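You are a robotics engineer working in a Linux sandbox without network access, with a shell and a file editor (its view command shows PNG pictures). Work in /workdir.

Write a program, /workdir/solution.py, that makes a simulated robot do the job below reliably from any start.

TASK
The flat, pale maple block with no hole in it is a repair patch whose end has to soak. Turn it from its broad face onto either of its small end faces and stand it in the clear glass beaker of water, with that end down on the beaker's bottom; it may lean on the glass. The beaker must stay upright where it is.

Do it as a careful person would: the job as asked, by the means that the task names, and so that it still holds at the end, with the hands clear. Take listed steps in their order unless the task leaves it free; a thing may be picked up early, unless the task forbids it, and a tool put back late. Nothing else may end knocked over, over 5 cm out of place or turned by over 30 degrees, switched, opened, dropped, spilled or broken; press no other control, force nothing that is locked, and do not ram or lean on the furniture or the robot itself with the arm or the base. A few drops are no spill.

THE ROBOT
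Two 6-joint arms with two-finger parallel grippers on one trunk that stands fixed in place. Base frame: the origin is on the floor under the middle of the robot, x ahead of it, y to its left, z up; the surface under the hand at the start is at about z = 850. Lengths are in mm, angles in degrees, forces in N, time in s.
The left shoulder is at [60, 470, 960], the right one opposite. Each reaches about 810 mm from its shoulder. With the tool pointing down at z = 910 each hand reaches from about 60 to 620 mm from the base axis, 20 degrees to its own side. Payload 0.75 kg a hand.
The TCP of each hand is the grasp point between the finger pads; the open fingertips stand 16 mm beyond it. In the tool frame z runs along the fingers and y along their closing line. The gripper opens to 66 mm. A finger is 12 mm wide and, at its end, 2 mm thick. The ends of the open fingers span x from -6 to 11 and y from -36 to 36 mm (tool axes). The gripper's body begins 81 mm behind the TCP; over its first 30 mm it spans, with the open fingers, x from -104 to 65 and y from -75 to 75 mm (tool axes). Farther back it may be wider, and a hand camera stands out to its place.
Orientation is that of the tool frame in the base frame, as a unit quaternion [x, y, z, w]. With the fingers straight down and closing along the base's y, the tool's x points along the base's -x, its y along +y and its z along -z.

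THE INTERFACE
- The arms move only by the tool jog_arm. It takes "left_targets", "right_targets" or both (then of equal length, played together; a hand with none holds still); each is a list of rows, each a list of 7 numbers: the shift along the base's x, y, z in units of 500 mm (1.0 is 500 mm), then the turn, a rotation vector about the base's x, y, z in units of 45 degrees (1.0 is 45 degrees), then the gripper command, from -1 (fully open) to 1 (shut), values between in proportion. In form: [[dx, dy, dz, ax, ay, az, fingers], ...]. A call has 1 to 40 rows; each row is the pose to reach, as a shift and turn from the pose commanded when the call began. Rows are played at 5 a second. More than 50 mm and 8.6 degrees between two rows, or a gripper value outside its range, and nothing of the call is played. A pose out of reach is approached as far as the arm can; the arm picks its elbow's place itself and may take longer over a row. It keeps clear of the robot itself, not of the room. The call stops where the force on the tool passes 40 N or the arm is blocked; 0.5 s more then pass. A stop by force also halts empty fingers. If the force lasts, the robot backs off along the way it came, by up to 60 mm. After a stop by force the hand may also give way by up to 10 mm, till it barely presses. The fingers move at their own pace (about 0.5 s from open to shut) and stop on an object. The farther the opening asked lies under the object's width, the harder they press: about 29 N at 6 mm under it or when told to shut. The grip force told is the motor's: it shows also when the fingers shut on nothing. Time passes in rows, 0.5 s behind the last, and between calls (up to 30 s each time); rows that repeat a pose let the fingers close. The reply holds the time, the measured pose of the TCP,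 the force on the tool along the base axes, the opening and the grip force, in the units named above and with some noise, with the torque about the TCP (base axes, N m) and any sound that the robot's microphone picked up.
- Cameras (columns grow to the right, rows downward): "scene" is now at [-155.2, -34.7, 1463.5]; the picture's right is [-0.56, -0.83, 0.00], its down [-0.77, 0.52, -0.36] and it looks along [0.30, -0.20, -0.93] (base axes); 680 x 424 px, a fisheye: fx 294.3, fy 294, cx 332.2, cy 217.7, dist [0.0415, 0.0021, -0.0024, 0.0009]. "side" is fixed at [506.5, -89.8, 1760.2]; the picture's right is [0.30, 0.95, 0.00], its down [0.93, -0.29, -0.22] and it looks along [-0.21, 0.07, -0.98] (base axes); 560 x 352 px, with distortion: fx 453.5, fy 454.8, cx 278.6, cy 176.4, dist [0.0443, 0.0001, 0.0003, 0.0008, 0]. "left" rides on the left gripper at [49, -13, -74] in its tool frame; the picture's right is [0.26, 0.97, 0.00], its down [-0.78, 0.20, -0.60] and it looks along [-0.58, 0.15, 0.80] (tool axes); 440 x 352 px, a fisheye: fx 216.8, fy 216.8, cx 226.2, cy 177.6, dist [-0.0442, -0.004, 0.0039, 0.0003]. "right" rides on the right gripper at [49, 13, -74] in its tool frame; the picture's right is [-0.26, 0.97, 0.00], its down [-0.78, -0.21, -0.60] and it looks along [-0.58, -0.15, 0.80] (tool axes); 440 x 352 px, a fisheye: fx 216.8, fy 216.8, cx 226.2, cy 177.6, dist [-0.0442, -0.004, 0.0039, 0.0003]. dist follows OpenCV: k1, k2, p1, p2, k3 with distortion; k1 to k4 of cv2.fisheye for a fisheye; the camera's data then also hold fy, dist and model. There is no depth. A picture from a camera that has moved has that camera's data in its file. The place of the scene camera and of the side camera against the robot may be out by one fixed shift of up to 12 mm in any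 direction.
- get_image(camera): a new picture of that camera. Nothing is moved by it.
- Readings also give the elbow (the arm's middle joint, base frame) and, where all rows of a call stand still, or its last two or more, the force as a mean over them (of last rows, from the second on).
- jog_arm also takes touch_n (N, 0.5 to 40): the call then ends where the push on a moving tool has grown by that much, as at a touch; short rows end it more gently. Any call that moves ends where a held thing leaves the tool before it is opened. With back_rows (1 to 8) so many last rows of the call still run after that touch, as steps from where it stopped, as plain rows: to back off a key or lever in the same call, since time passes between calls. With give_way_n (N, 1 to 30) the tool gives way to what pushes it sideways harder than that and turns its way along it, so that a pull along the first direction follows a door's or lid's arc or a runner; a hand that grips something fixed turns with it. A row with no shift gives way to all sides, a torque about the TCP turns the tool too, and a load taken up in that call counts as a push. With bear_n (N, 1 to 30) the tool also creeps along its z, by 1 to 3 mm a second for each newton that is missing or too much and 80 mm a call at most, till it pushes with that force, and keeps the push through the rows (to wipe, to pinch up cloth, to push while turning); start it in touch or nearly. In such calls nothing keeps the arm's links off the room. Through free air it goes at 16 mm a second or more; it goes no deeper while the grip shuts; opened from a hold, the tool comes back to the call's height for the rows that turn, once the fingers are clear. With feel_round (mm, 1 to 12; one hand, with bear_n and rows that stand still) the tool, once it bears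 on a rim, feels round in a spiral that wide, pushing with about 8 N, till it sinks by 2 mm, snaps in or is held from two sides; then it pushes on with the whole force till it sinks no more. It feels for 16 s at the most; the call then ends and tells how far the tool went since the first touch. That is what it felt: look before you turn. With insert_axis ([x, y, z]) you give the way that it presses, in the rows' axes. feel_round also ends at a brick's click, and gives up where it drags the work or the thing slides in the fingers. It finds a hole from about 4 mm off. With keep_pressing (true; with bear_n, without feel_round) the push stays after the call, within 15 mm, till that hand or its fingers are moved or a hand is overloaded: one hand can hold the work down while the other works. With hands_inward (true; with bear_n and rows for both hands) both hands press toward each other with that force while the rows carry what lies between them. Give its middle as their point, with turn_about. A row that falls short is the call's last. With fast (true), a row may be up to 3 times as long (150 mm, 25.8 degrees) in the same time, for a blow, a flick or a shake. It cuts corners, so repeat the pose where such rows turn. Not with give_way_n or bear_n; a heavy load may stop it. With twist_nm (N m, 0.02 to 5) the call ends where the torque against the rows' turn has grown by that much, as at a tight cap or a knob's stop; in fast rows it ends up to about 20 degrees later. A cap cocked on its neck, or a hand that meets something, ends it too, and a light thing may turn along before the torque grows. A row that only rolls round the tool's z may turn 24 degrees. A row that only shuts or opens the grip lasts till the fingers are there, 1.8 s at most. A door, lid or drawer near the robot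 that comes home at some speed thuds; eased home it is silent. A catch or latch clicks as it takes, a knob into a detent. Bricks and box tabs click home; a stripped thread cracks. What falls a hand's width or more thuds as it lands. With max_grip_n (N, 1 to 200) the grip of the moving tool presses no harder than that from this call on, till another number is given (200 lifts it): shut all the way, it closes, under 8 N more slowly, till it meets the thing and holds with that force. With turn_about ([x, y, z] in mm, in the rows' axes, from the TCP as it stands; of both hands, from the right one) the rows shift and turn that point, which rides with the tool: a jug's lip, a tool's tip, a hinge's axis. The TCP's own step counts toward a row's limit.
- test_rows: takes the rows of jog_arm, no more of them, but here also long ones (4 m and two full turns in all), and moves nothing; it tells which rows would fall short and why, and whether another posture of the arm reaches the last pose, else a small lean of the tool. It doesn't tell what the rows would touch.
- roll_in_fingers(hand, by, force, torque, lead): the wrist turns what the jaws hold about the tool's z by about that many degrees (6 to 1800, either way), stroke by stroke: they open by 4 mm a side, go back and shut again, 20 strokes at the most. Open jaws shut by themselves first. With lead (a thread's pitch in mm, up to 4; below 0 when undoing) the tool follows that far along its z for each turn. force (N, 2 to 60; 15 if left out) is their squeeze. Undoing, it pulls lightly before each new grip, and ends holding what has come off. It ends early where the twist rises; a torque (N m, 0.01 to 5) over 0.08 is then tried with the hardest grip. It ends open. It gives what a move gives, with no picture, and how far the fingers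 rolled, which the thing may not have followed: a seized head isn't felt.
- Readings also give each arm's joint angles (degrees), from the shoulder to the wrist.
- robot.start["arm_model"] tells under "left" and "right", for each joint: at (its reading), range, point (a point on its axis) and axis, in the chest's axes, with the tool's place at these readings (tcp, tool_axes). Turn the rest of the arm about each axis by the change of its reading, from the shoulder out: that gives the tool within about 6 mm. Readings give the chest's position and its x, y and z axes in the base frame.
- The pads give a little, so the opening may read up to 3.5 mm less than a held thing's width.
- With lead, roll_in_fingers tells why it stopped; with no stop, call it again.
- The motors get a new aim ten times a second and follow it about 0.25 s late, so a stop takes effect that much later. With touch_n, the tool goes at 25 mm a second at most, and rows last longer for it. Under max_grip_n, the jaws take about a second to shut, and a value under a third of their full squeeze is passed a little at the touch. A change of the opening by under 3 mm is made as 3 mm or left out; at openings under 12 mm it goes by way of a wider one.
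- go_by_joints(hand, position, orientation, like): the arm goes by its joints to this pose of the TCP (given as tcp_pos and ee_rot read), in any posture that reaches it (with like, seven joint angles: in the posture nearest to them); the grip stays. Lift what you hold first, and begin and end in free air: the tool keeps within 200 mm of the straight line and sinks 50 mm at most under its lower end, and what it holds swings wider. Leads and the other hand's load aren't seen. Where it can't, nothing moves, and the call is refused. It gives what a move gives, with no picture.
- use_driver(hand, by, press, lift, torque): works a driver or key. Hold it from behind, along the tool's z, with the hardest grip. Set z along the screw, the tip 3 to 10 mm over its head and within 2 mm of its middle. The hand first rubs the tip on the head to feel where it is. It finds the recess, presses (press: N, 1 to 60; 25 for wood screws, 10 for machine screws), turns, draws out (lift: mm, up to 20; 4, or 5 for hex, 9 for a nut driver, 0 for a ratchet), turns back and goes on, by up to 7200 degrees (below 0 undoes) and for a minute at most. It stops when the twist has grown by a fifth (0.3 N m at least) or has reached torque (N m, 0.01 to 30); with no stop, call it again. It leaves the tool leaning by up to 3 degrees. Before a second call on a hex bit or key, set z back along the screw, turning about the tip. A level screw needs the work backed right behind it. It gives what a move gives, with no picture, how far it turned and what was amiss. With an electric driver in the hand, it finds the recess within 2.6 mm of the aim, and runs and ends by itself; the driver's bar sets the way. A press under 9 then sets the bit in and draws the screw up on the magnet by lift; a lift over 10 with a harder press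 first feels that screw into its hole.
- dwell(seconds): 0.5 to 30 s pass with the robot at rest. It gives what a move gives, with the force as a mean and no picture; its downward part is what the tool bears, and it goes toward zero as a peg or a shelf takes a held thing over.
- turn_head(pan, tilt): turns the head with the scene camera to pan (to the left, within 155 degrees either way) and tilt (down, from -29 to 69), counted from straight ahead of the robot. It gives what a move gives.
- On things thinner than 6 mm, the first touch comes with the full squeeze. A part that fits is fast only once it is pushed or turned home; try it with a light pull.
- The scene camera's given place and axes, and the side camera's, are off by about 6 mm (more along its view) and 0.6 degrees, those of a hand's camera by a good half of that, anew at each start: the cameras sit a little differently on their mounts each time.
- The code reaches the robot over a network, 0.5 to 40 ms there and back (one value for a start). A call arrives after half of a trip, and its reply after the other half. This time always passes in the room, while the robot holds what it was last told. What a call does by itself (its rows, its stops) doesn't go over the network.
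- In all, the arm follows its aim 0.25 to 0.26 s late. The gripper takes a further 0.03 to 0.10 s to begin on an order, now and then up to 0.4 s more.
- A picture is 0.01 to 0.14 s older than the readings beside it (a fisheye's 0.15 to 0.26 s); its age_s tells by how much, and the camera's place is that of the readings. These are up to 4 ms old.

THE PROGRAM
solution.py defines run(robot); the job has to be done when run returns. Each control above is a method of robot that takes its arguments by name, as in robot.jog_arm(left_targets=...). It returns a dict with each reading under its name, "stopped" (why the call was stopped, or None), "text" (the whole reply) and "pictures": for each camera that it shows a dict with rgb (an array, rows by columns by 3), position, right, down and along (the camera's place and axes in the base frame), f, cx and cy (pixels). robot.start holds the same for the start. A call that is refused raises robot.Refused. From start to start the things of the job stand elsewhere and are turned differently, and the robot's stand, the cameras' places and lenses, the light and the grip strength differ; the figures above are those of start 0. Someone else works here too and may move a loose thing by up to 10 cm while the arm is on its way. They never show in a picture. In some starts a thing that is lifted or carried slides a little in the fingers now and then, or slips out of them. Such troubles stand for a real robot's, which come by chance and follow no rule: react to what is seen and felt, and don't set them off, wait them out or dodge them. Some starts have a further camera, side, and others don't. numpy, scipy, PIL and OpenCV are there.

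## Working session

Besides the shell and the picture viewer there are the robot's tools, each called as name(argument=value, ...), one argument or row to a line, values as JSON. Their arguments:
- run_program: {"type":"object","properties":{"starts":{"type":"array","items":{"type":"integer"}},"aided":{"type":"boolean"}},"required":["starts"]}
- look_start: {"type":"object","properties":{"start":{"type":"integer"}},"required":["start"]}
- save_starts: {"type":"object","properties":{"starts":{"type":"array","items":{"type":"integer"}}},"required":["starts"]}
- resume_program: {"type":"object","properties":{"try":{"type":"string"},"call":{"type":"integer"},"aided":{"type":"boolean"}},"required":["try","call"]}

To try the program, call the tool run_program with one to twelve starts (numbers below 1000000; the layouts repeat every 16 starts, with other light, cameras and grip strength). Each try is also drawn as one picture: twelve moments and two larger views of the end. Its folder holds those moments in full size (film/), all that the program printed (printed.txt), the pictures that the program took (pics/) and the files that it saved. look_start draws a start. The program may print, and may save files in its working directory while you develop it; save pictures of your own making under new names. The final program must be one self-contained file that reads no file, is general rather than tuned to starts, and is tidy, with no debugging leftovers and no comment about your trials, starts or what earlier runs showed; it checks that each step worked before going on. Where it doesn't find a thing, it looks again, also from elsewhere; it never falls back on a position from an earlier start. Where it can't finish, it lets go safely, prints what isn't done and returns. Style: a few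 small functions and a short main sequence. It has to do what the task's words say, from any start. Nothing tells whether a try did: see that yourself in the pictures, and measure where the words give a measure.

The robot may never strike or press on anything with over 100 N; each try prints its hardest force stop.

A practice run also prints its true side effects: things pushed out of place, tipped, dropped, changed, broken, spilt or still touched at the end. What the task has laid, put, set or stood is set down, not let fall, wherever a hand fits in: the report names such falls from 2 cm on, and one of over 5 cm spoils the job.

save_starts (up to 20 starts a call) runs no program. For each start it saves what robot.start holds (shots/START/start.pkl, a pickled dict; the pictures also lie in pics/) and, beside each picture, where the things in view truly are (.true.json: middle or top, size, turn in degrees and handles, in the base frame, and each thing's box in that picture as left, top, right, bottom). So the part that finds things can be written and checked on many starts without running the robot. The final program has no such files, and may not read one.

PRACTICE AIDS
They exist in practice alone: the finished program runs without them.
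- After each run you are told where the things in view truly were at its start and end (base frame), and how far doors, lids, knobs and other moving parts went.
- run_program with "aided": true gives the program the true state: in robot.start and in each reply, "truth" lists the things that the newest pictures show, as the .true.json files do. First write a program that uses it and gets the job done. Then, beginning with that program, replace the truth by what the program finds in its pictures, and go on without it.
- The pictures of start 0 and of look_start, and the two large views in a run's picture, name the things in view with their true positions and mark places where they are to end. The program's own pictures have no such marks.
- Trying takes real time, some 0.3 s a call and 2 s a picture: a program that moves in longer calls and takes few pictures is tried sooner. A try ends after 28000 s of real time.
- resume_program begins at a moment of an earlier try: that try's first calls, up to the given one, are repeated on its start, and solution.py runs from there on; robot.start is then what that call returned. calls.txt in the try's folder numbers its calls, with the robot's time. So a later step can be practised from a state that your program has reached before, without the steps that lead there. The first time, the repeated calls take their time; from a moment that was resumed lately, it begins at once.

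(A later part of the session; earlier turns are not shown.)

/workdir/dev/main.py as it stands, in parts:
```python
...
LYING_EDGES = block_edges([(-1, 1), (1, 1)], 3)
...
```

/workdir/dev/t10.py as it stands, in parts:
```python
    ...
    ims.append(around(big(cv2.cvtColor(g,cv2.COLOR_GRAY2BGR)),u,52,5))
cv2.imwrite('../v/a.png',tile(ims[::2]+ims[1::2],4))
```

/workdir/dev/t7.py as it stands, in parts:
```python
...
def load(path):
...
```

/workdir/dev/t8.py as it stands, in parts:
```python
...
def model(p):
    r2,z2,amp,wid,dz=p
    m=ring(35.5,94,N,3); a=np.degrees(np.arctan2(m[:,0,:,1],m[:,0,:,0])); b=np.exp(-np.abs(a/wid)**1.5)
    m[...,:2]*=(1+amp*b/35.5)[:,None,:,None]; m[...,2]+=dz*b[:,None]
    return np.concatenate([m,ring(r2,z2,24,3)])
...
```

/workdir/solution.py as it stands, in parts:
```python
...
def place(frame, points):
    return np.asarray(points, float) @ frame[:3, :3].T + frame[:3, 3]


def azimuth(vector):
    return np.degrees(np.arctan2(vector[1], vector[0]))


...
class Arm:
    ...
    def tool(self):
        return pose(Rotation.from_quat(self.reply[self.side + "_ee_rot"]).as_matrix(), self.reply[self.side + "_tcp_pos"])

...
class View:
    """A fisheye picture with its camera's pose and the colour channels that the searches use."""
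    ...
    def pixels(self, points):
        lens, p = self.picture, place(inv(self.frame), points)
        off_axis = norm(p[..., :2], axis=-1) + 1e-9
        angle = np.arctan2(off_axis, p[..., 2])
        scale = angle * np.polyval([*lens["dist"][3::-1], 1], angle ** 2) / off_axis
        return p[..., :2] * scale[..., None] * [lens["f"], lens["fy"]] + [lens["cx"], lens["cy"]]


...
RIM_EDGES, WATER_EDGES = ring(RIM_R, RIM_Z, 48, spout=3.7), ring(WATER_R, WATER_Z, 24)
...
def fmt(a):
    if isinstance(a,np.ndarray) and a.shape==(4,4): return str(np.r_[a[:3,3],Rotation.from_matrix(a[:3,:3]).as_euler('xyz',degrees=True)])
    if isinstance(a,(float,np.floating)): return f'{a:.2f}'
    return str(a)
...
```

View /workdir/v/a.png

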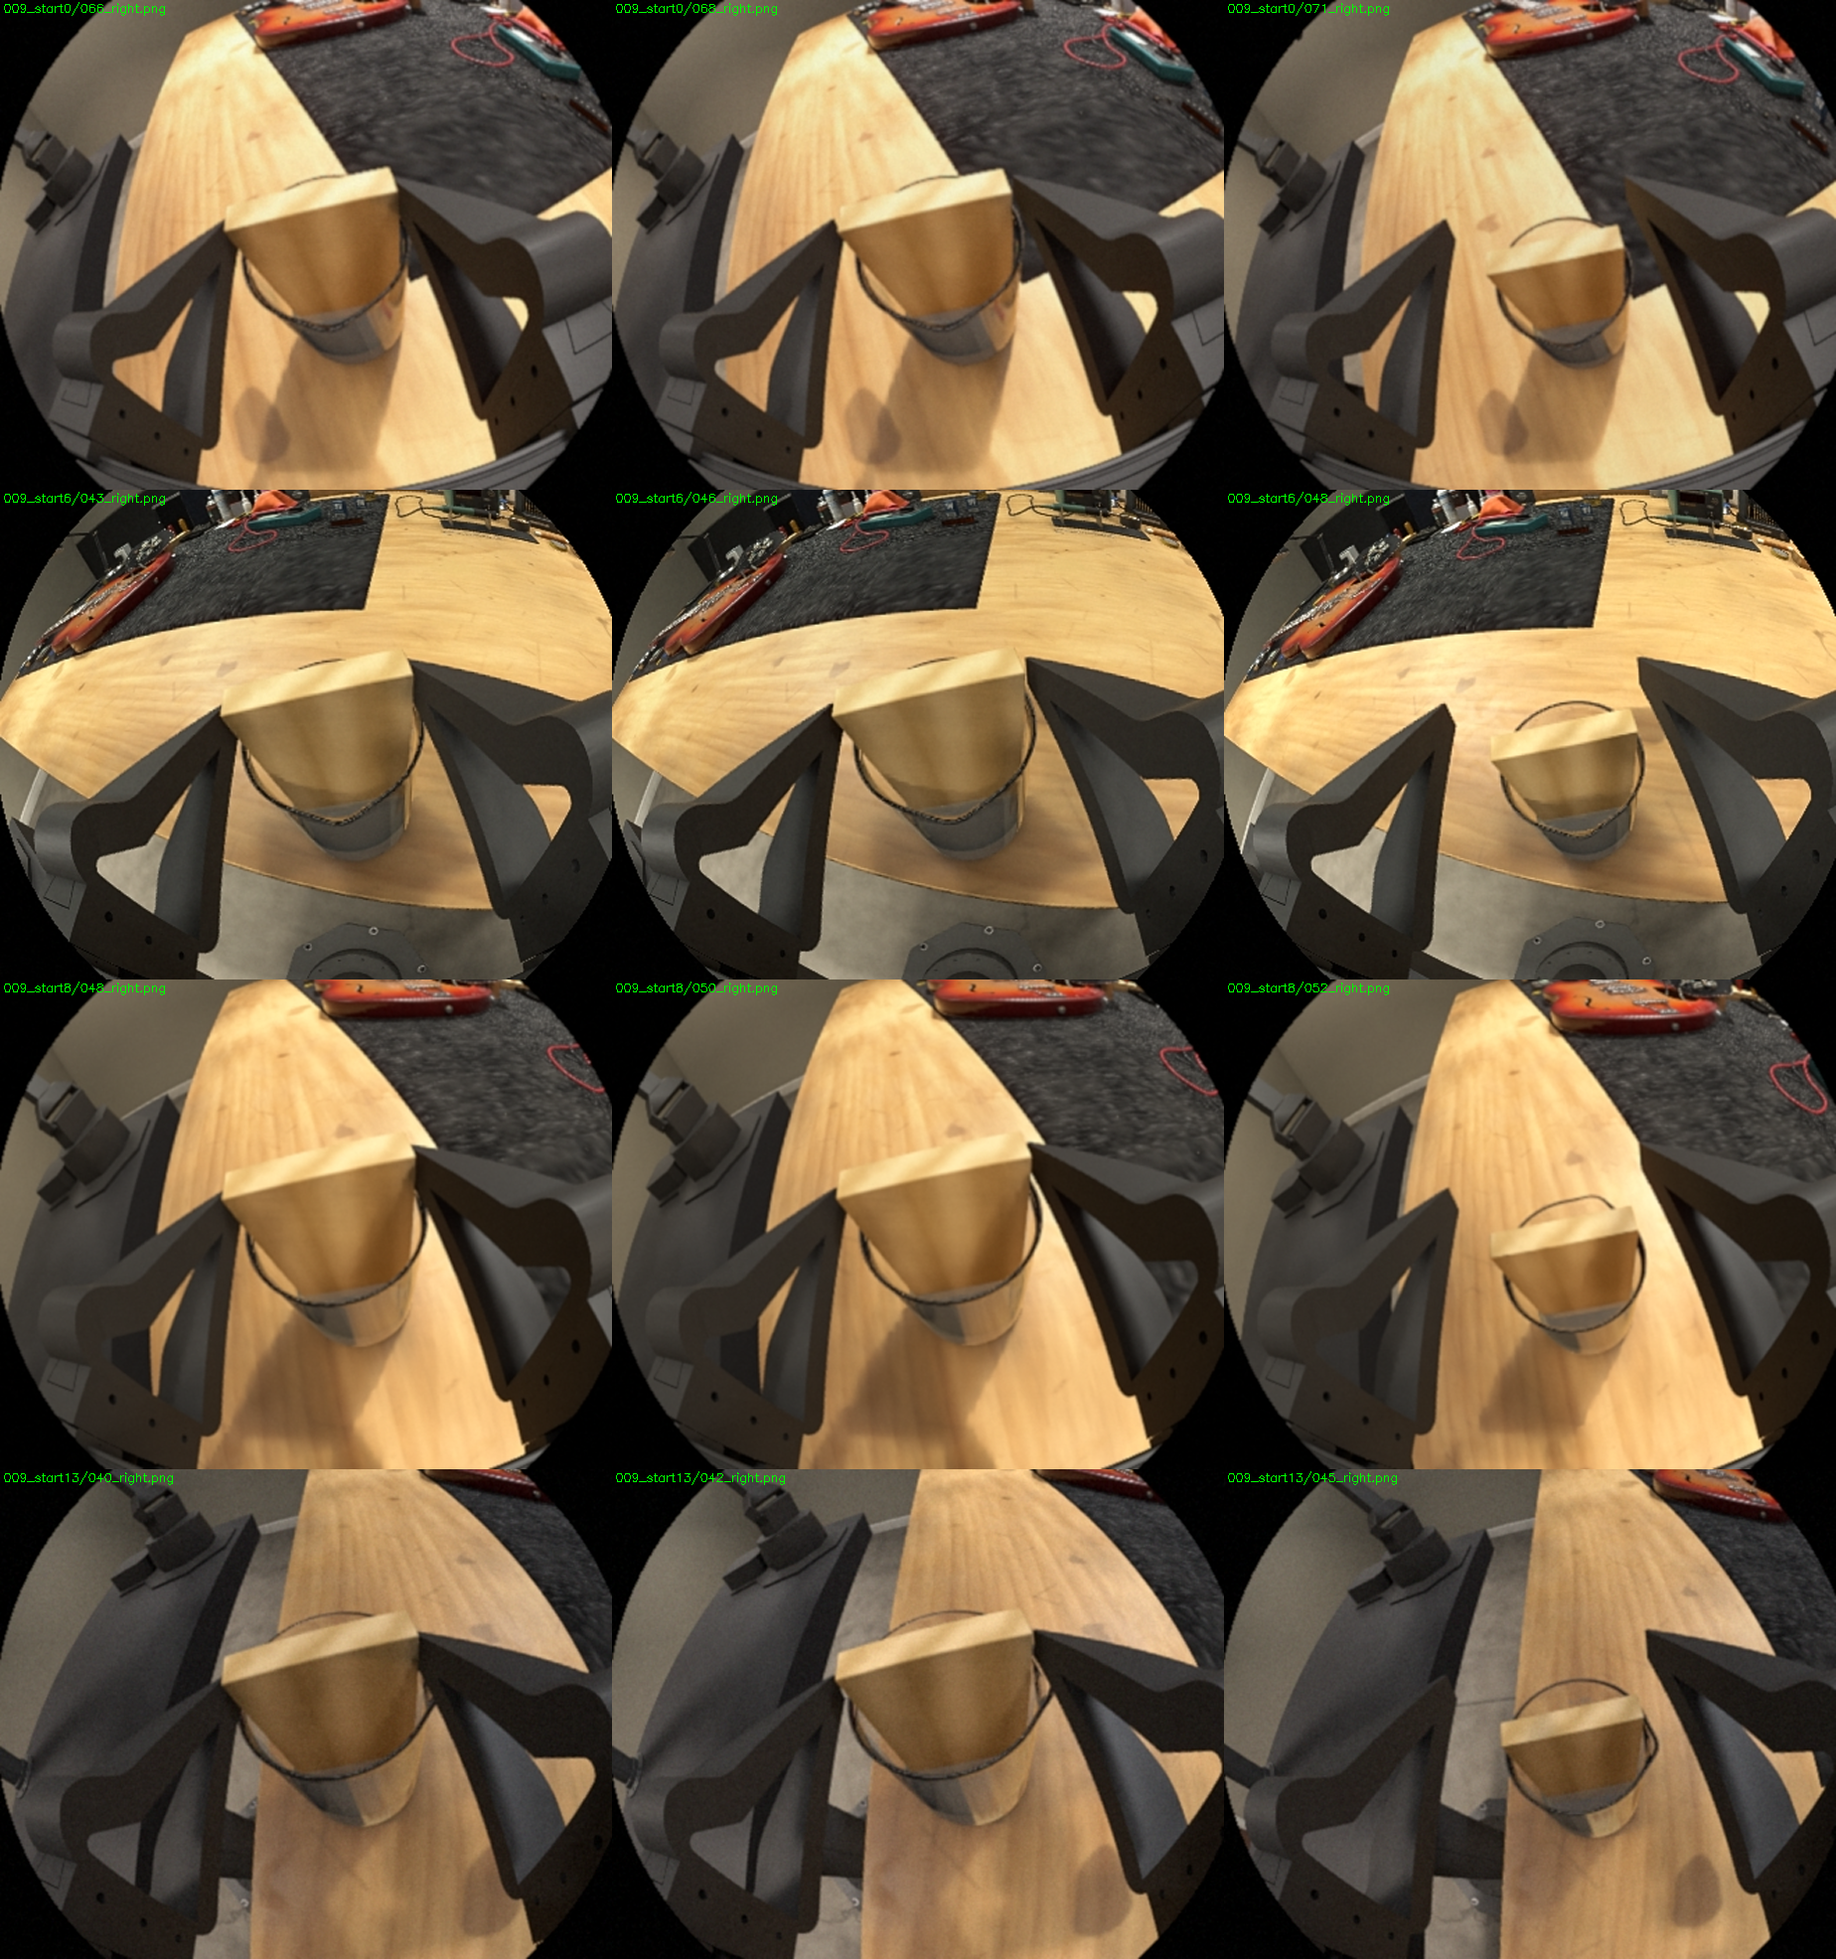

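```bash
cd /workdir/dev && cat > t13.py <<'E'
exec(open('../solution.py').read())
import sys,glob
L=pickle.load(open('lay.pkl','rb'))
Z={1:909,4:909,0:916,2:909,3:909,5:909,6:916,8:918,9:916,10:918,11:915,12:909,13:909}
rows=[]
for s,z in Z.items():
    G=pickle.load(open(f'../runs/00{8 if s in(1,4) else 9}_start{s}/log.pkl','rb'))
    looks=[g for g in G if g[0]=='look']; tool=looks[-3][3]
    pk=[g[1] for g in G if g[0]=='note' and g[1][0]=='peek'][-1]
    ins=[g[1] for g in G if g[0]=='note' and g[1][0]=='insert']
    head=azimuth(-np.cross([0,0,1],tool[:3,1])); head=head if (head-azimuth(tool[:3,2])+90)%360<180 else head+180
    rows.append(((head-azimuth(pk[3][:3,0]))%180,s,z,(head-azimuth(pk[3][:3,0]))%360,(head-L[s][3]-180)%360,ins[-2][3],ins[-1][3]))
for r in sorted(rows): print(*[fmt(a) for a in r])
E
python3 t13.py; for s in 2 3 5 12; do echo "== $s"; grep -E "^insert|trouble|STOP" ../runs/009_start$s/notes.txt; done
```

```text
19.77 2 909 199.77 196.36 [-0.2 -0.7 26.2] [-0.5 -0.8  5.6]
39.20 12 909 219.20 186.89 [-2.4 -1.1 23.2] [-1.7 -1.2  6.9]
56.40 10 918 56.40 57.48 [-1.6  0.2 25.5] [ 1.8 -0.4 12.9]
61.24 9 916 61.24 62.92 [-1.9 -0.  26.5] [ 0.6  0.1 10.8]
105.75 4 909 105.75 108.15 [-7.6 -2.1 26.2] [-3.9 -3.5  6.9]
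111.91 13 909 111.91 112.91 [-1.9  0.2 25.2] [-1.5  1.2  2.8]
136.95 1 909 136.95 132.38 [-3.6 -1.  24.6] [ 0.7 -1.2  5.2]
151.29 3 909 331.29 340.67 [-1.2 -0.1 39.3] [-0.  -0.2 22.2]
154.19 8 918 334.19 33.35 [-0.3  0.5 23.8] [ 1.7 -0.3 13.1]
164.72 5 909 344.72 347.13 [-0.6 -1.3 26.7] [ 3.  -1.4  7. ]
174.93 6 916 174.93 177.60 [-2.3 -0.4 28.3] [ 0.7  0.3 10.5]
178.89 0 916 178.89 182.01 [-2.2 -1.5 25. ] [ 1.2 -1.8 11.9]
179.23 11 915 179.23 181.29 [-0.  -0.1 27.6] [ 3.5  0.2 10. ]
== 2
insert 119.00 0.64 [ -0.9   0.  121.7] [-0.4  0. ] [ 1.5 -1.8] [426.   94.  946.1] [1.0, 1.1, -2.4]
insert 101.00 0.70 [-0.7  3.8 99.6] [-1.5  0.8] [ 1.1 -2.9] [427.1  93.5 947. ] [-10.0, -9.3, -4.3]
insert 101.00 0.73 [  1.4  -3.8 104.6] [ 0.9 -1.1] [ 1.2 -2.5] [427.5  93.  946. ] [5.5, 7.1, -1.6]
insert 101.00 0.78 [ -0.6   2.2 100.2] [-1.2  0.6] [ 1.3 -3.1] [427.1  93.5 946.7] [-10.8, -9.6, -4.0]
insert 101.00 0.72 [  0.4  -0.3 102.9] [0.8 0.1] [ 1.4 -2.6] [427.   93.6 945.6] [0.7, -1.2, -1.6]
insert 82.00 0.75 [-1.5  1.  81.5] [-0.7  0.3] [ 1.4 -2.9] [427.5  92.5 944.8] [-6.8, -8.1, -3.9]
insert 55 0.70 [-1.2  0.4 54. ] [ 0.  -0.5] [ 1.8 -2.8] [427.2  93.3 943.9] [-3.5, -5.3, -3.2]
insert 25 0.66 [-0.2 -0.7 26.2] [ 0.3 -0.4] [ 2.1 -2.8] [425.8  92.9 944.7] [-1.1, -2.5, -2.5]
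insert 3.00 0.47 [-0.5 -0.8  5.6] [0.3 0.1] [ 2.  -2.8] [424.   93.9 946.4] [-4.3, -3.9, 0.9]
== 3
insert 119.00 0.74 [  5.6   3.8 138.5] [ 1.7 -0. ] [-1.8  1.3] [450.4 158.3 938.2] [-18.8, -19.9, -6.2]
insert 101.00 0.71 [-0.6 -2.3 94.5] [-0.4 -1.1] [-1.   1.2] [449.4 159.  938.1] [4.4, 6.1, 1.7]
insert 101.00 0.73 [-3.   0.3 97.4] [-0.3  0.4] [-1.   1.4] [449.4 160.  936.8] [-10.1, -11.6, -4.2]
insert 101.00 0.69 [ 1.4 -1.2 99.1] [-0.4 -0.2] [-1.1  0.8] [449.8 160.3 936.8] [17.1, 18.3, 3.1]
insert 101.00 0.73 [ 1.4 -0.  99.8] [0.3 0.2] [-1.   1.1] [449.4 159.2 936.7] [7.8, 9.9, -0.4]
insert 82.00 0.75 [-0.7  0.4 81.4] [0.2 0.2] [-0.9  1.4] [448.6 160.4 937.4] [-6.8, -6.6, -5.0]
insert 55 0.72 [-2.7  0.4 50.4] [-0.4  0.1] [-0.9  1.2] [448.1 160.2 938.7] [-1.8, -1.7, -4.0]
insert 25 0.75 [-1.2 -0.1 39.3] [ 0.4 -0.6] [-1.   0.8] [448.  161.1 939.8] [-4.2, -4.8, -2.9]
insert 3.00 0.77 [-0.  -0.2 22.2] [ 1.2 -0.8] [-0.8  0.7] [448.1 161.7 940.9] [-17.1, -17.5, -1.5]
== 5
trouble the block has moved
insert 119.00 0.76 [  2.   -2.5 117.1] [0.  1.1] [-3.8 -0.2] [445.9 108.2 943.5] [-5.0, -13.3, -5.8]
insert 101.00 0.84 [ -1.4  -3.4 102.3] [ 0.  -0.1] [-3.9 -0. ] [445.9 108.3 941.3] [-3.8, -11.0, -4.4]
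insert 101.00 0.81 [ -0.    3.3 102.3] [-0.1  0.5] [-4.1  0. ] [446.2 107.8 941.7] [-0.9, -4.1, -2.0]
insert 101.00 0.84 [ 0.2 -3.2 99.9] [-0.3  0.4] [-4.6  0.7] [445.6 108.7 942.3] [-1.6, -2.3, -2.0]
insert 101.00 0.82 [  1.1   3.5 102.3] [ 1.2 -1.2] [-3.3 -0.3] [446.2 108.1 941.7] [-1.5, -5.3, -4.3]
insert 101.00 0.84 [ 0.3 -0.4 98.7] [-0.3  0.1] [-3.4 -0.3] [446.2 108.7 942.2] [-0.5, 1.7, -2.3]
insert 82.00 0.89 [-0.5 -1.2 85. ] [-0.1 -0.6] [-3.3 -0.7] [445.2 108.7 940.9] [-3.1, -8.2, -4.1]
insert 55 0.87 [-1.8 -2.1 54.3] [-0.   0.5] [-3.6 -0.3] [444.6 109.3 941.3] [-4.9, -12.5, -3.5]
insert 25 0.89 [-0.6 -1.3 26.7] [ 0.2 -0.1] [-3.4 -0.2] [444.7 111.1 940.9] [-2.1, -5.7, -1.5]
insert 3.00 0.76 [ 3.  -1.4  7. ] [3.2 0.1] [-0.8  1. ] [446.  112.7 939.9] [-0.4, -0.8, -0.1]
== 12
trouble the block has moved
insert 119.00 0.52 [ -0.8  -4.2 125. ] [-0.6  1.4] [-0.3  0.7] [503.3 118.6 933.9] [-6.8, -13.8, -5.1]
insert 101.00 0.63 [-1.9  4.5 98. ] [0.1 0.3] [-0.1  0.6] [504.9 118.4 935.2] [-0.3, -3.7, -4.4]
insert 101.00 0.63 [  1.  -3. 104.] [ 0.1 -0.1] [-0.2  0.7] [505.3 119.3 938.9] [-9.7, -21.0, -4.3]
insert 101.00 0.69 [  0.3   0.3 105.8] [ 0.3 -0.2] [-0.1  0.9] [503.9 118.9 934.3] [1.0, 3.2, 0.1]
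insert 82.00 0.68 [-4.4 -1.  77.2] [-1.8  1.6] [-0.2  0.9] [503.7 120.6 941.7] [-8.5, -18.1, -3.4]
insert 55 0.72 [-0.9 -0.1 52.1] [-0.5  0.1] [-0.4  0.6] [502.6 121.7 938.9] [7.7, 13.8, -0.9]
insert 25 0.65 [-2.4 -1.1 23.2] [-0.2 -0.3] [-0.5  0.1] [503.2 122.5 940.1] [0.1, -2.2, -0.2]
insert 3.00 0.49 [-1.7 -1.2  6.9] [-0.  -0.4] [-0.4 -0.1] [503.7 123.2 941.1] [-7.8, -16.4, 0.7]
```

```bash
cd /workdir/dev && cat > lib.py <<'E'
exec(open('../solution.py').read())
import sys,glob
LAY=pickle.load(open('lay.pkl','rb'))
def load(path):
    """[(view, notes that follow it)]"""
    out=[]
    for g in pickle.load(open(path+'/log.pkl','rb')):
        if g[0]=='look':
            v=View(g[1]);v.frame=g[2];v.tool=g[3];v.width=g[4];v.notes={};v.path=path;v.i=len(out);out.append(v)
        elif g[0]=='note' and out: out[-1].notes[g[1][0]]=g[1][1:]
    return out
def big(v,sc=3): return cv2.resize(v.picture['rgb'][...,::-1],None,fx=sc,fy=sc,interpolation=cv2.INTER_CUBIC)
def draw(im,v,T,model,sc=3,col=(255,0,0),step=2):
    for u in v.pixels(place(T,model[:,0])).reshape(-1,2)[::step]:
        if np.abs(u).max()<2000: cv2.circle(im,tuple(int(a*16) for a in (u+.5)*sc-.5),14,col,-1,cv2.LINE_AA,4)
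    return im
def around(im,u,half,sc=3): return cv2.getRectSubPix(im,(2*half*sc,2*half*sc),tuple(float(a) for a in np.asarray(u)*sc))
def label(im,t): cv2.putText(im,t,(3,14),0,.5,(0,255,0),1);return im
def tile(ims,cols,out='../v/a.png'):
    h=max(i.shape[0] for i in ims);w=max(i.shape[1] for i in ims)
    M=np.zeros((-(-len(ims)//cols)*h,cols*w,3),np.uint8)
    for k,i in enumerate(ims): M[k//cols*h:k//cols*h+i.shape[0],k%cols*w:k%cols*w+i.shape[1]]=i
    cv2.imwrite(out,M)
def start_of(p): return int(p.split('start')[-1])
E
cat > t14.py <<'E'
exec(open('lib.py').read())
ims=[]
for p in sorted(glob.glob('../runs/009_*'))+['../runs/008_start1']:
    for v in load(p):
        if 'peek' in v.notes:
            K=v.notes['peek'][2];im=draw(big(v,4),v,K,np.r_[RIM_EDGES,WATER_EDGES],4,step=3)
            ims.append(label(around(im,v.pixels(place(K,[0,0,80])),58,4),f"{p[8:]} {(azimuth(K[:3,0])-LAY[start_of(p)%16][3])%360-180:.0f}"))
tile(ims,4)
E
python3 t14.py
```

```text
(no output)
```

View /workdir/v/a.png

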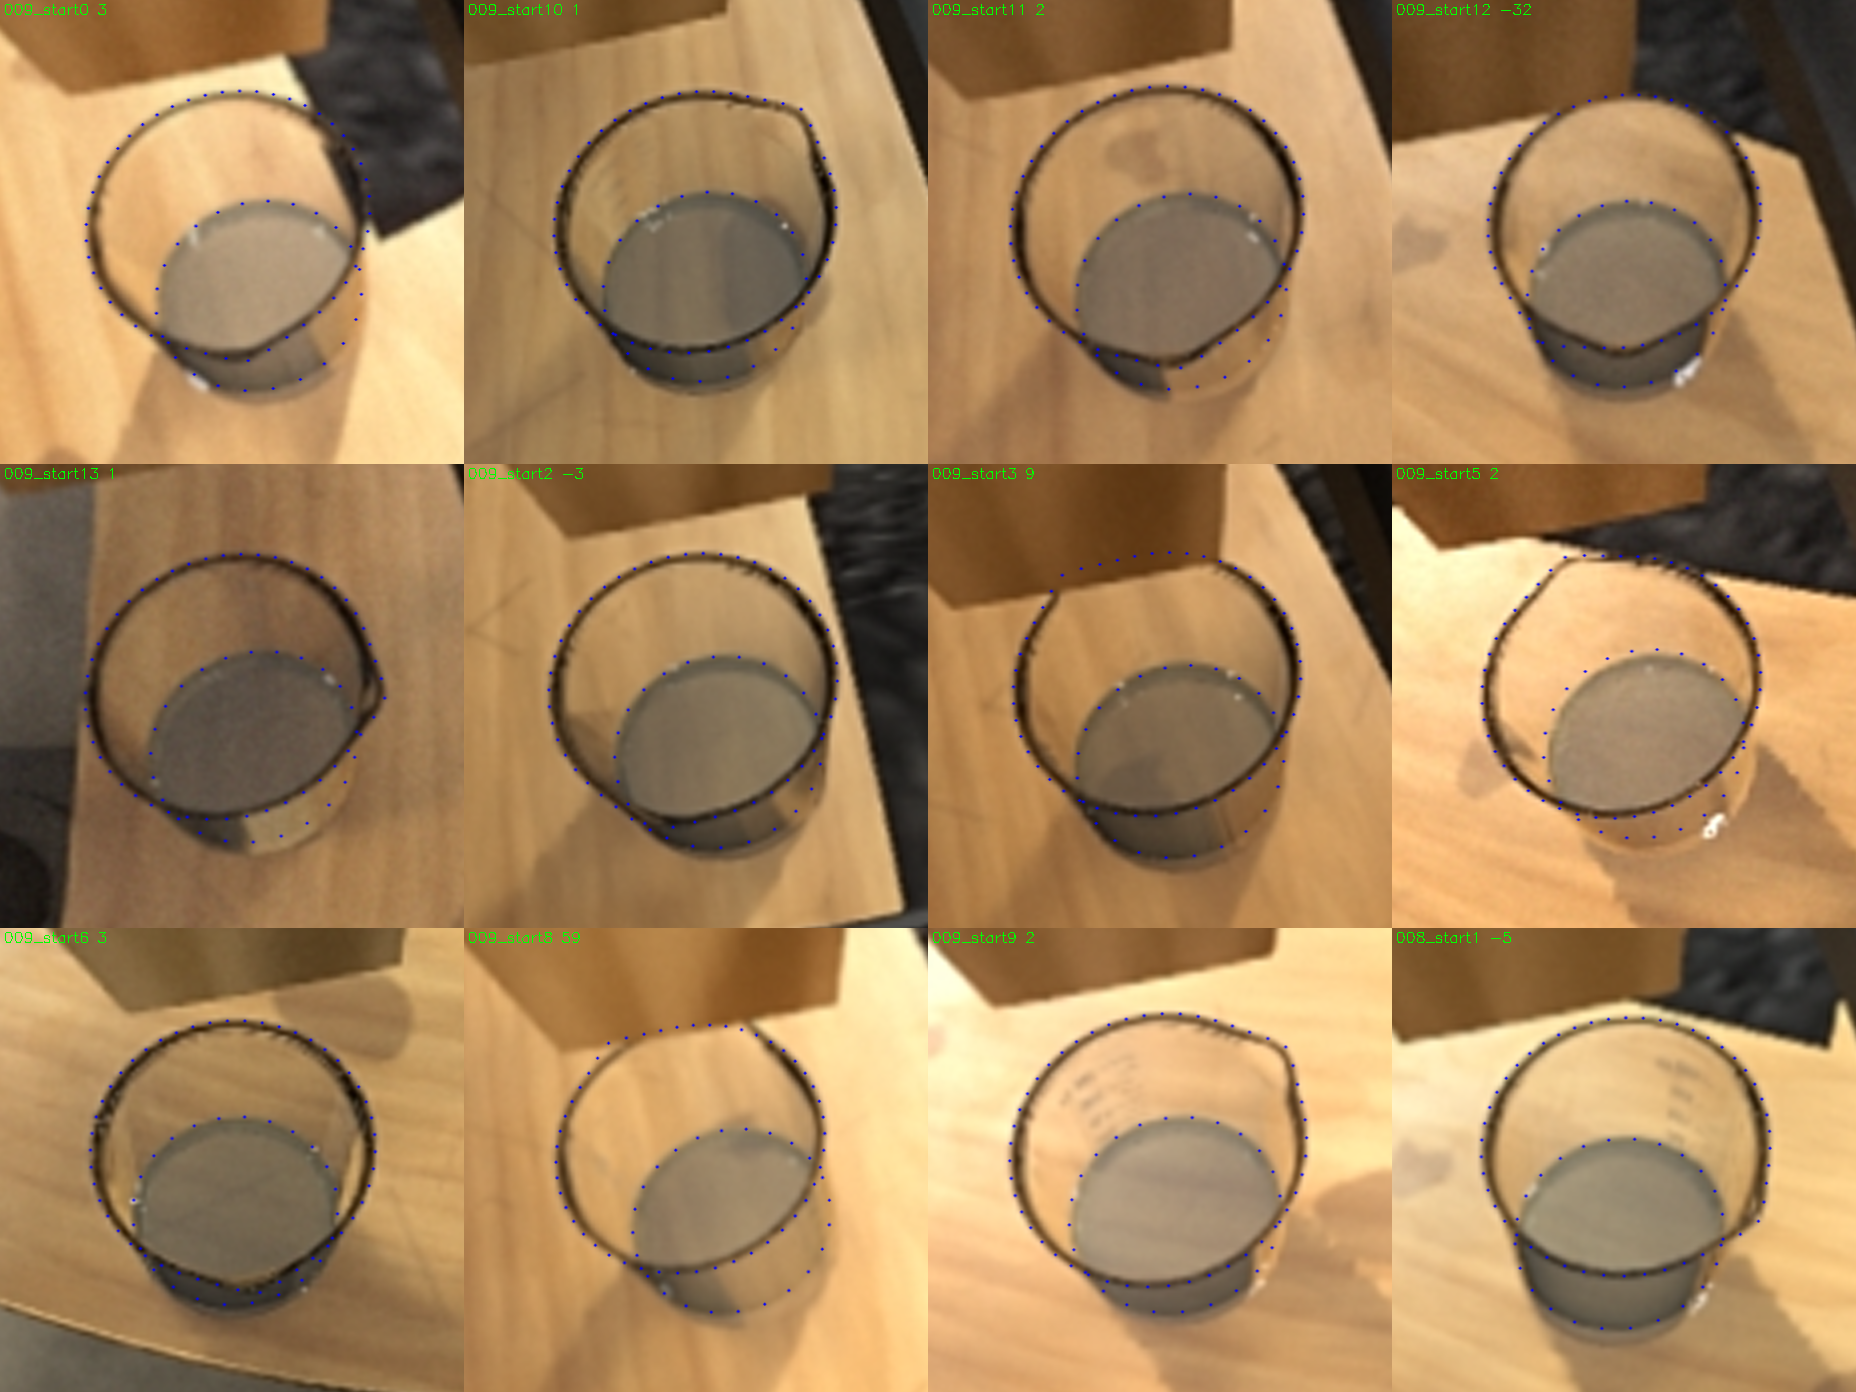

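```bash
cd /workdir && grep -v "^insert" runs/009_start10/notes.txt | grep -v look | head -40; for s in 0 2 3 5 6 8 9 11 12 13; do echo "== $s"; grep -E "^survey|^hover|^end|trouble|fingers|^heading|^peek" runs/009_start$s/notes.txt | tr '\n' '|'; echo;  grep -E "^pick" runs/009_start$s/notes.txt | cut -c6-32 | tr '\n' '|'; echo; grep -E "^held" runs/009_start$s/notes.txt | sed -n '1,2p;$p' | tr '\n' '|'; echo; done
```

```text
survey 0.93 [ 369.7 -108.9] 0.76 [400.  18.]
end 28.25
fingers 0.53 [ 0.8  0.  -1.1  0.1  0.  -0.3]
hover 0.99 0.96 [ 379.8 -112.8  853.    -0.2    1.    80.3]
end 30.95
pick 60 0.93 [-0.9  0.9 -5.9  0.8  0.9 -0.1]
pick 30 0.09 [-1.9 -0.7 -3.6  0.4  0.1 -2.3]
trouble the block has moved
end 30.98
hover 0.37 0.39 [ 376.5 -175.3  875.7   -2.     1.   167.2]
trouble the block is not where it was seen
end 30.99
hover 0.38 0.41 [ 376.  -172.1  871.    -1.3    0.9  167.4]
end 28.09
end 28.09
hover 1.00 0.94 [ 345.5 -182.1  855.1   -0.4    1.4   77.6]
end 28.01
end 28.01
hover 0.99 0.98 [ 344.3 -181.5  853.5   -0.1    0.9   77.9]
end 30.90
pick 60 0.94 [-2.8 -1.  -1.   0.4  0.4 -0.2]
pick 30 0.91 [-0.9  0.7 -0.  -0.3  0.1 -0.4]
pick 14 0.84 [-1.7  0.1  0.3 -0.5  0.1  0. ]
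pick 0 0.85 [-1.9  0.5 -1.   0.5 -0.4 -0.1]
held 0.90 [ 1.9 -0.2  0.4 -0.5 -0.3 -0.4]
heading 35.84 40.00
held 0.94 [ 5.7  0.1 -4.1 -0.4  4.6  0.2]
peek 0.98 0.78 [418.3  14.  847.6  -0.7  -0.4  38.1]
held 0.91 [ 5.7  0.2 -4.  -0.2  4.5  0.5]
held 0.93 [ 5.8  0.1 -4.1 -0.4  4.5  0.2]
held 0.93 [ 5.8  0.1 -4.1 -0.4  4.5  0.3]
held 0.94 [ 5.8  0.1 -4.1 -0.4  4.5  0.3]
held 0.94 [ 5.8  0.1 -4.  -0.3  4.5  0.3]
held 0.93 [ 5.8  0.1 -4.1 -0.5  4.6  0.2]
held 0.88 [ 5.8  0.1 -4.1 -0.3  4.5  0.3]
== 0
survey 0.97 [ 379.2 -106.5] 0.46 [536. -22.]|survey 0.97 [ 375.3 -108.6] 0.51 [528. -26.]|end 29.62|fingers 0.56 [-4.7 -2.5  2.1  0.1 -0.  -0.2]|hover 0.94 0.94 [ 369.6 -112.3  857.4    0.3    0.5  149.8]|end 30.84|trouble the block has moved|end 30.99|hover 0.83 0.88 [ 388.  -164.8  858.3    0.4    0.8  151.2]|end 30.95|end 30.95|hover 0.94 0.92 [ 388.  -166.1  856.8    0.1    0.7  151.3]|end 30.99|heading 30.35 35.00|peek 0.86 0.62 [ 529.   -26.1  847.3    0.5   -1.1 -100.9]|
60 0.91 [ 0.6 -1.9  4.9 -0.|30 0.07 [ 1.1 -3.2  0.3 -0.|60 0.88 [ 0.5 -3.4 -2.   0.|30 0.82 [ 0.4 -1.6 -0.  -0.|14 0.87 [ 1.1  0.   0.3  0.|0 0.78 [-2.7 -1.7  0.9 -0.2|0 0.80 [-1.6  0.6 -0.1 -0.1|
held 0.71 [ 0.9  0.3 -0.3 -0.6 -0.5  0.1]|held 0.72 [ 2.1  1.2 -2.2  0.6  1.8  1.3]|held 0.82 [ 1.2  0.5 -0.7 -0.2  1.  -0.2]|
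== 2
survey 0.94 [328. -84.] 0.43 [432. 104.]|survey 0.91 [332. -90.] 0.45 [436. 100.]|survey 0.94 [324.6 -77. ] 0.44 [426. 104.]|end 30.26|fingers 0.56 [-1.7 -0.4  7.9  0.   0.  -0.1]|hover 0.99 0.93 [314.9 -87.  853.5  -1.6  -1.  177.1]|end 30.85|heading 25.88 30.00|peek 0.89 0.76 [ 423.    94.6  853.6   -1.9    0.3 -113.4]|
60 0.89 [-2.3  0.   1.  -1.|30 0.86 [-1.   2.6 -1.2  0.|14 0.81 [-1.2 -0.7  0.7  0.|0 0.80 [-3.4  0.   0.5  0.4|0 0.74 [ 2.6 -0.7 -0.3 -0.2|0 0.75 [ 0.2  0.7 -0.2  0.4|
held 0.72 [-0.9 -0.1  0.   0.1 -0.4 -0.4]|held 0.86 [-1.9  0.4  0.6 -0.   0.1 -0.1]|held 0.77 [-1.3  0.1  0.3 -0.8 -0.1 -0.9]|
== 3
survey 0.77 [ 406.  -123.2] 0.70 [436. 156.]|end 29.34|fingers 0.59 [ 1.1 -1.6 -1.   0.  -0.  -0. ]|hover 0.84 0.89 [ 414.  -128.9  854.4    2.5    0.5  138.9]|end 30.87|heading 17.56 25.00|peek 0.83 0.73 [452.2 161.1 849.1  -1.2   1.3 112.4]|
60 0.81 [-2.8 -6.2 -3.8 -0.|30 0.78 [ 1.6 -2.   1.4  0.|14 0.74 [ 0.  -2.   2.   0.|14 0.73 [-0.7  0.6 -0.7 -0.|0 0.68 [ 2.7 -1.3 -1.3 -0.1|0 0.69 [-1.1  1.5 -0.7 -0.2|
held 0.73 [ 3.6 -0.1  0.2 -0.2  0.3 -0.3]|held 0.89 [ 3.5 -0.2  0.1  0.1  0.7 -0.3]|held 0.92 [ 3.7 -0.3  0.  -0.   0.7 -0.3]|
== 5
survey 1.00 [ 383.4 -139.3] 0.66 [450. 110.]|end 28.88|fingers 0.66 [ 0.2  0.2  3.4  0.   0.  -0.1]|hover 1.00 0.95 [ 385.  -134.7  854.    -0.2    0.3  121.7]|end 30.94|trouble the block has moved|end 30.98|hover 1.00 0.98 [ 332.9 -186.   854.2   -0.3    0.2  125.4]|end 30.88|end 30.88|hover 0.99 0.93 [ 331.4 -184.4  854.3   -0.1    0.2  125.7]|end 30.98|heading 22.87 -30.00|peek 0.85 0.73 [449.4 107.1 846.2  -1.3  -2.2  41.4]|
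60 0.89 [-1.4 -2.6 -3.4 -0.|30 0.14 [ 5.4  6.7 -2.5  0.|60 0.92 [ 2.9  0.4 -0.9 -0.|30 0.92 [ 1.5 -0.7  1.2 -0.|14 0.90 [ 0.3  0.5  0.3  0.|0 0.84 [ 1.   0.1 -0.7 -0.5|
held 0.81 [ 1.2  0.6  0.2  0.2 -0.1  0.4]|held 0.81 [-0.1  1.3  2.1  0.2 -0.3  0.7]|held 0.90 [-0.2  1.5  1.1  0.1  0.9  0.7]|
== 6
survey 0.75 [538.3 -47.5] 0.79 [352.   4.]|end 29.75|fingers 0.63 [-0.1  1.1 -2.9  0.   0.  -0. ]|hover 0.90 0.90 [530.9 -59.6 855.8   1.6  -1.1  22.8]|end 24.90|heading 40.21 -40.00|peek 0.85 0.75 [ 339.    29.1  854.7   -7.5    1.6 -156.3]|
60 0.76 [-2.2  2.   0.8  0.|30 0.75 [-1.8 -0.9 -2.8 -0.|14 0.71 [-0.7 -0.7  0.7 -0.|0 0.53 [ 0.   0.8 -0.6  3.5|
held 0.84 [ 1.7 -0.5  0.4  0.1 -0.1 -1.3]|held 0.99 [ 0.2 -0.9  0.9  0.   0.8 -1.3]|held 0.93 [ 0.4 -0.9  1.  -0.1  0.7 -1.3]|
== 8
survey 0.78 [ 389.6 -122.7] 0.81 [432. 116.]|end 29.88|fingers 0.57 [-0.   2.9 -1.7 -0.1  0.   0. ]|hover 0.79 0.84 [ 390.7 -131.4  851.3   -1.8    1.6   31.1]|end 30.80|heading 23.92 30.00|peek 0.75 0.71 [430.1 125.5 840.7  -3.4   2.5 114.2]|
60 0.71 [-5.8 -8.3  0.9  0.|30 0.71 [-2.6 -0.9  0.2  0.|14 0.64 [-1.4 -0.3  1.   2.|0 0.64 [-1.6 -2.6 -1.6 -0.5|0 0.66 [-0.2  0.8 -1.3 -0.6|
held 0.66 [ 1.9  0.5  0.2  0.2 -1.6 -0.4]|held 0.91 [-0.7 -0.1  1.5  0.6 -0.2  0. ]|held 0.89 [-0.5 -0.2  1.5  0.6 -0.3 -0. ]|
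== 9
survey 0.97 [ 444.4 -144. ] 0.80 [432.  46.]|end 28.40|fingers 0.58 [ 1.8  4.  -3.9  0.1 -0.  -0.3]|hover 0.88 0.89 [ 439.8 -138.7  856.3   -0.    -0.9   76.1]|end 30.91|heading 31.39 -35.00|peek 0.98 0.78 [424.5  49.  848.6   0.2   1.1 -41.3]|
60 0.85 [ 0.6 -0.8 -0.3  0.|30 0.68 [-0.2  2.4  0.9  0.|14 0.72 [-0.6 -0.1  0.6  0.|0 0.64 [-2.5 -0.1 -0.8 -0.6|0 0.65 [ 0.4 -0.3 -0.4 -0.2|
held 0.74 [-2.7  0.4  0.6  0.2 -0.1  0.5]|held 0.94 [-3.1  1.1  0.5  0.3  0.5  0.3]|held 0.93 [-2.8  0.4  0.7  0.7 -0.3  0.6]|
== 11
survey 0.96 [ 293.7 -198.4] 0.75 [386.  54.]|end 29.03|fingers 0.52 [ 0.9 -3.4  0.9  0.1  0.  -0.2]|hover 0.97 0.94 [ 288.6 -209.5  855.2    1.6   -0.2  124.3]|end 30.93|heading 33.58 35.00|peek 0.85 0.79 [391.7  52.6 851.5   0.2   0.5 -85.9]|
60 0.95 [ 1.3 -2.3  0.5 -0.|30 0.95 [-1.6 -1.9 -0.7  0.|14 0.87 [ 2.  -0.6  0.3 -0.|0 0.76 [ 0.3 -1.   0.6 -0.2|
held 0.84 [ 2.3  0.8 -1.   0.  -0.1  0.6]|held 0.94 [ 2.5  0.6 -1.3 -0.1  0.5  0.8]|held 0.85 [ 2.1  0.   1.7  0.2 -2.8  0.2]|
== 12
survey 0.97 [347.9 -63. ] 0.69 [486. 134.]|end 30.24|fingers 0.55 [-0.3  1.3  0.4  0.1 -0.  -0.1]|hover 0.97 0.86 [350.6 -82.3 854.9   2.2   1.6 173. ]|end 30.89|trouble the block has moved|end 30.84|hover 0.96 0.88 [367.9 -30.7 852.2  -1.5   1.2  -2.4]|end 30.82|end 30.82|hover 0.98 0.94 [365.6 -29.7 853.6  -1.1   1.7  -2.2]|end 30.98|heading 16.51 -20.00|peek 0.88 0.64 [504.6 118.3 845.8   0.1  -0.5 175.7]|
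60 0.67 [-1.8 -7.1  2.1  0.|30 0.41 [ 0.5  8.  -1.5  1.|14 0.38 [ 1.9  1.4  2.8  0.|60 0.95 [-2.2 -3.2 -0.4 -0.|30 0.96 [-3.9 -4.4  0.1  1.|14 0.97 [ 0.7  0.6  1.1  0.|0 0.85 [-2.1 -0.4 -0.9  0.1|
held 0.73 [ 2.   0.1  0.1 -0.1 -0.   0.1]|held 0.93 [ 0.7  1.   0.9 -0.   0.7  0.2]|held 0.85 [-0.9 -0.6  2.7 -0.  -1.  -1.9]|
== 13
survey 0.96 [ 341.2 -173.6] 0.86 [352.  22.]|end 30.01|fingers 0.54 [ 2.8  3.  -4.8 -0.1  0.   0.3]|hover 0.97 0.94 [ 361.9 -188.2  861.8   -1.4   -1.9   24.2]|end 27.86|heading 38.99 40.00|peek 0.90 0.72 [365.1   1.2 837.3  -2.   -4.3 -13. ]|
60 0.87 [ 3.7 -5.3  1.7  0.|30 0.92 [ 0.2 -3.7 -0.8  0.|14 0.87 [ 0.3 -1.4 -0.4 -0.|0 0.80 [-0.6 -1.4  1.   0.1|
held 0.78 [ 0.   1.2 -1.9 -0.5 -0.   1.2]|held 0.94 [-0.8  0.8 -1.4 -0.3  0.7  1.4]|held 0.89 [-0.4  1.  -1.6 -0.5  0.5  1.3]|
```

```bash
cd /workdir/dev && cat > t15.py <<'E'
exec(open('lib.py').read())
ims=[]
for p,tag in (('../runs/009_start10','hover'),('../runs/009_start12','pick'),('../runs/009_start7','pick')):
    V=[v for v in load(p) if tag in v.notes]
    for v in V[:4] if '7' not in p else V[2:6]:
        im=big(v,1.1)
        if tag=='hover': draw(im,v,v.notes[tag][2],LYING_EDGES,1.1,step=4)
        ims.append(label(im,f"{p[8:]} {v.i} {fmt(v.notes[tag][1])}"))
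tile(ims,4)
E
python3 t15.py
```

```text
(no output)
```

View /workdir/v/a.png

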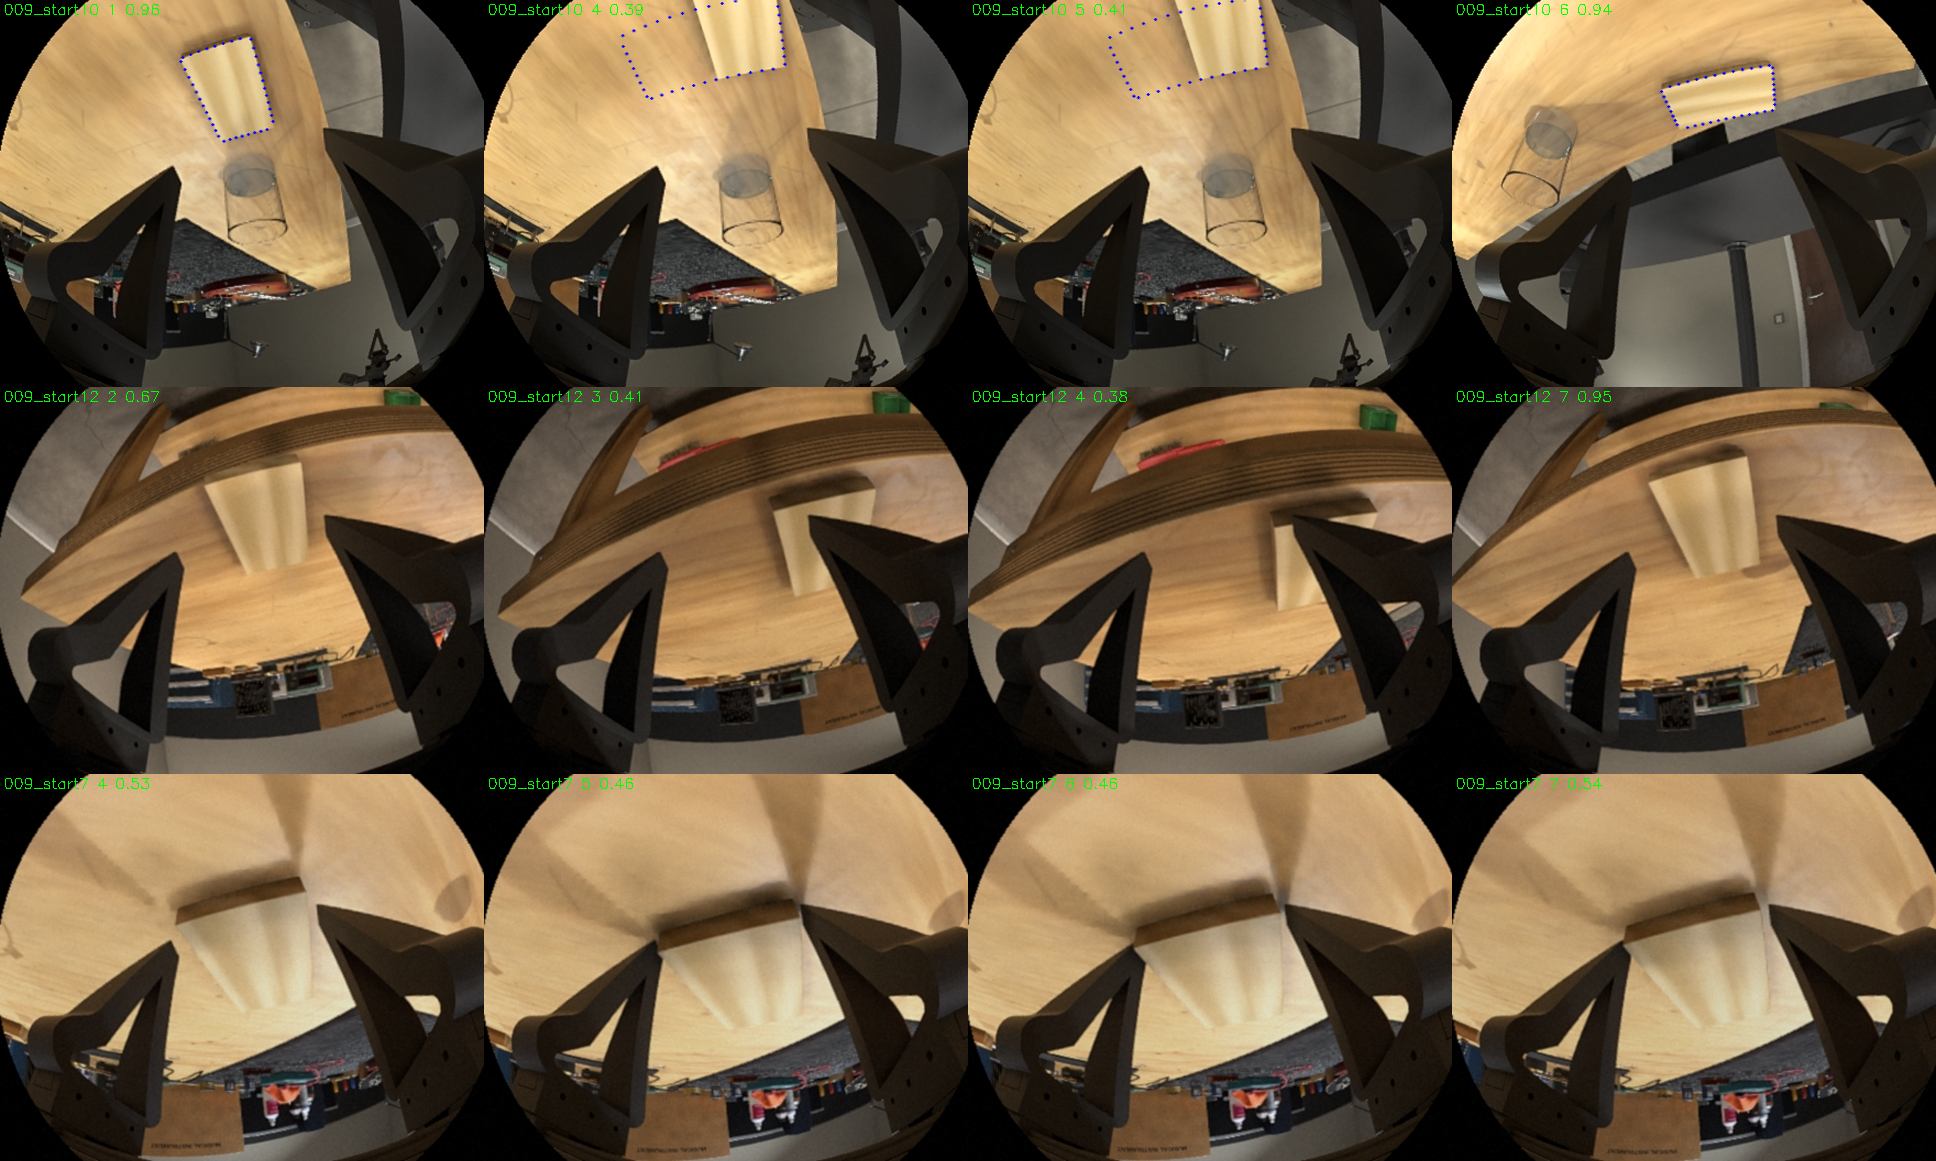

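save_starts(
  starts=[16,17,18,19,20,21,22,23,24,25,26,27,28,29,30,31,32,33,34,35],
)

```text
shots/16: start.pkl, pics/000_scene.true.json, pics/000_right.true.json, pics/000_left.true.json, pics/000_side.true.json
shots/17: start.pkl, pics/000_scene.true.json, pics/000_right.true.json, pics/000_left.true.json, pics/000_side.true.json
shots/18: start.pkl, pics/000_scene.true.json, pics/000_right.true.json, pics/000_left.true.json, pics/000_side.true.json
shots/19: start.pkl, pics/000_scene.true.json, pics/000_right.true.json, pics/000_left.true.json, pics/000_side.true.json
shots/20: start.pkl, pics/000_scene.true.json, pics/000_right.true.json, pics/000_left.true.json, pics/000_side.true.json
shots/21: start.pkl, pics/000_scene.true.json, pics/000_right.true.json, pics/000_left.true.json, pics/000_side.true.json
shots/22: start.pkl, pics/000_scene.true.json, pics/000_right.true.json, pics/000_left.true.json, pics/000_side.true.json
shots/23: start.pkl, pics/000_scene.true.json, pics/000_right.true.json, pics/000_left.true.json, pics/000_side.true.json
shots/24: start.pkl, pics/000_scene.true.json, pics/000_right.true.json, pics/000_left.true.json, pics/000_side.true.json
shots/25: start.pkl, pics/000_scene.true.json, pics/000_right.true.json, pics/000_left.true.json, pics/000_side.true.json
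shots/26: start.pkl, pics/000_scene.true.json, pics/000_right.true.json, pics/000_left.true.json, pics/000_side.true.json
shots/27: start.pkl, pics/000_scene.true.json, pics/000_right.true.json, pics/000_left.true.json, pics/000_side.true.json
shots/28: start.pkl, pics/000_scene.true.json, pics/000_right.true.json, pics/000_left.true.json, pics/000_side.true.json
shots/29: start.pkl, pics/000_scene.true.json, pics/000_right.true.json, pics/000_left.true.json, pics/000_side.true.json
shots/30: start.pkl, pics/000_scene.true.json, pics/000_right.true.json, pics/000_left.true.json, pics/000_side.true.json
shots/31: start.pkl, pics/000_scene.true.json, pics/000_right.true.json, pics/000_left.true.json, pics/000_side.true.json
shots/32: start.pkl, pics/000_scene.true.json, pics/000_right.true.json, pics/000_left.true.json, pics/000_side.true.json
shots/33: start.pkl, pics/000_scene.true.json, pics/000_right.true.json, pics/000_left.true.json, pics/000_side.true.json
shots/34: start.pkl, pics/000_scene.true.json, pics/000_right.true.json, pics/000_left.true.json, pics/000_side.true.json
shots/35: start.pkl, pics/000_scene.true.json, pics/000_right.true.json, pics/000_left.true.json, pics/000_side.true.json
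```

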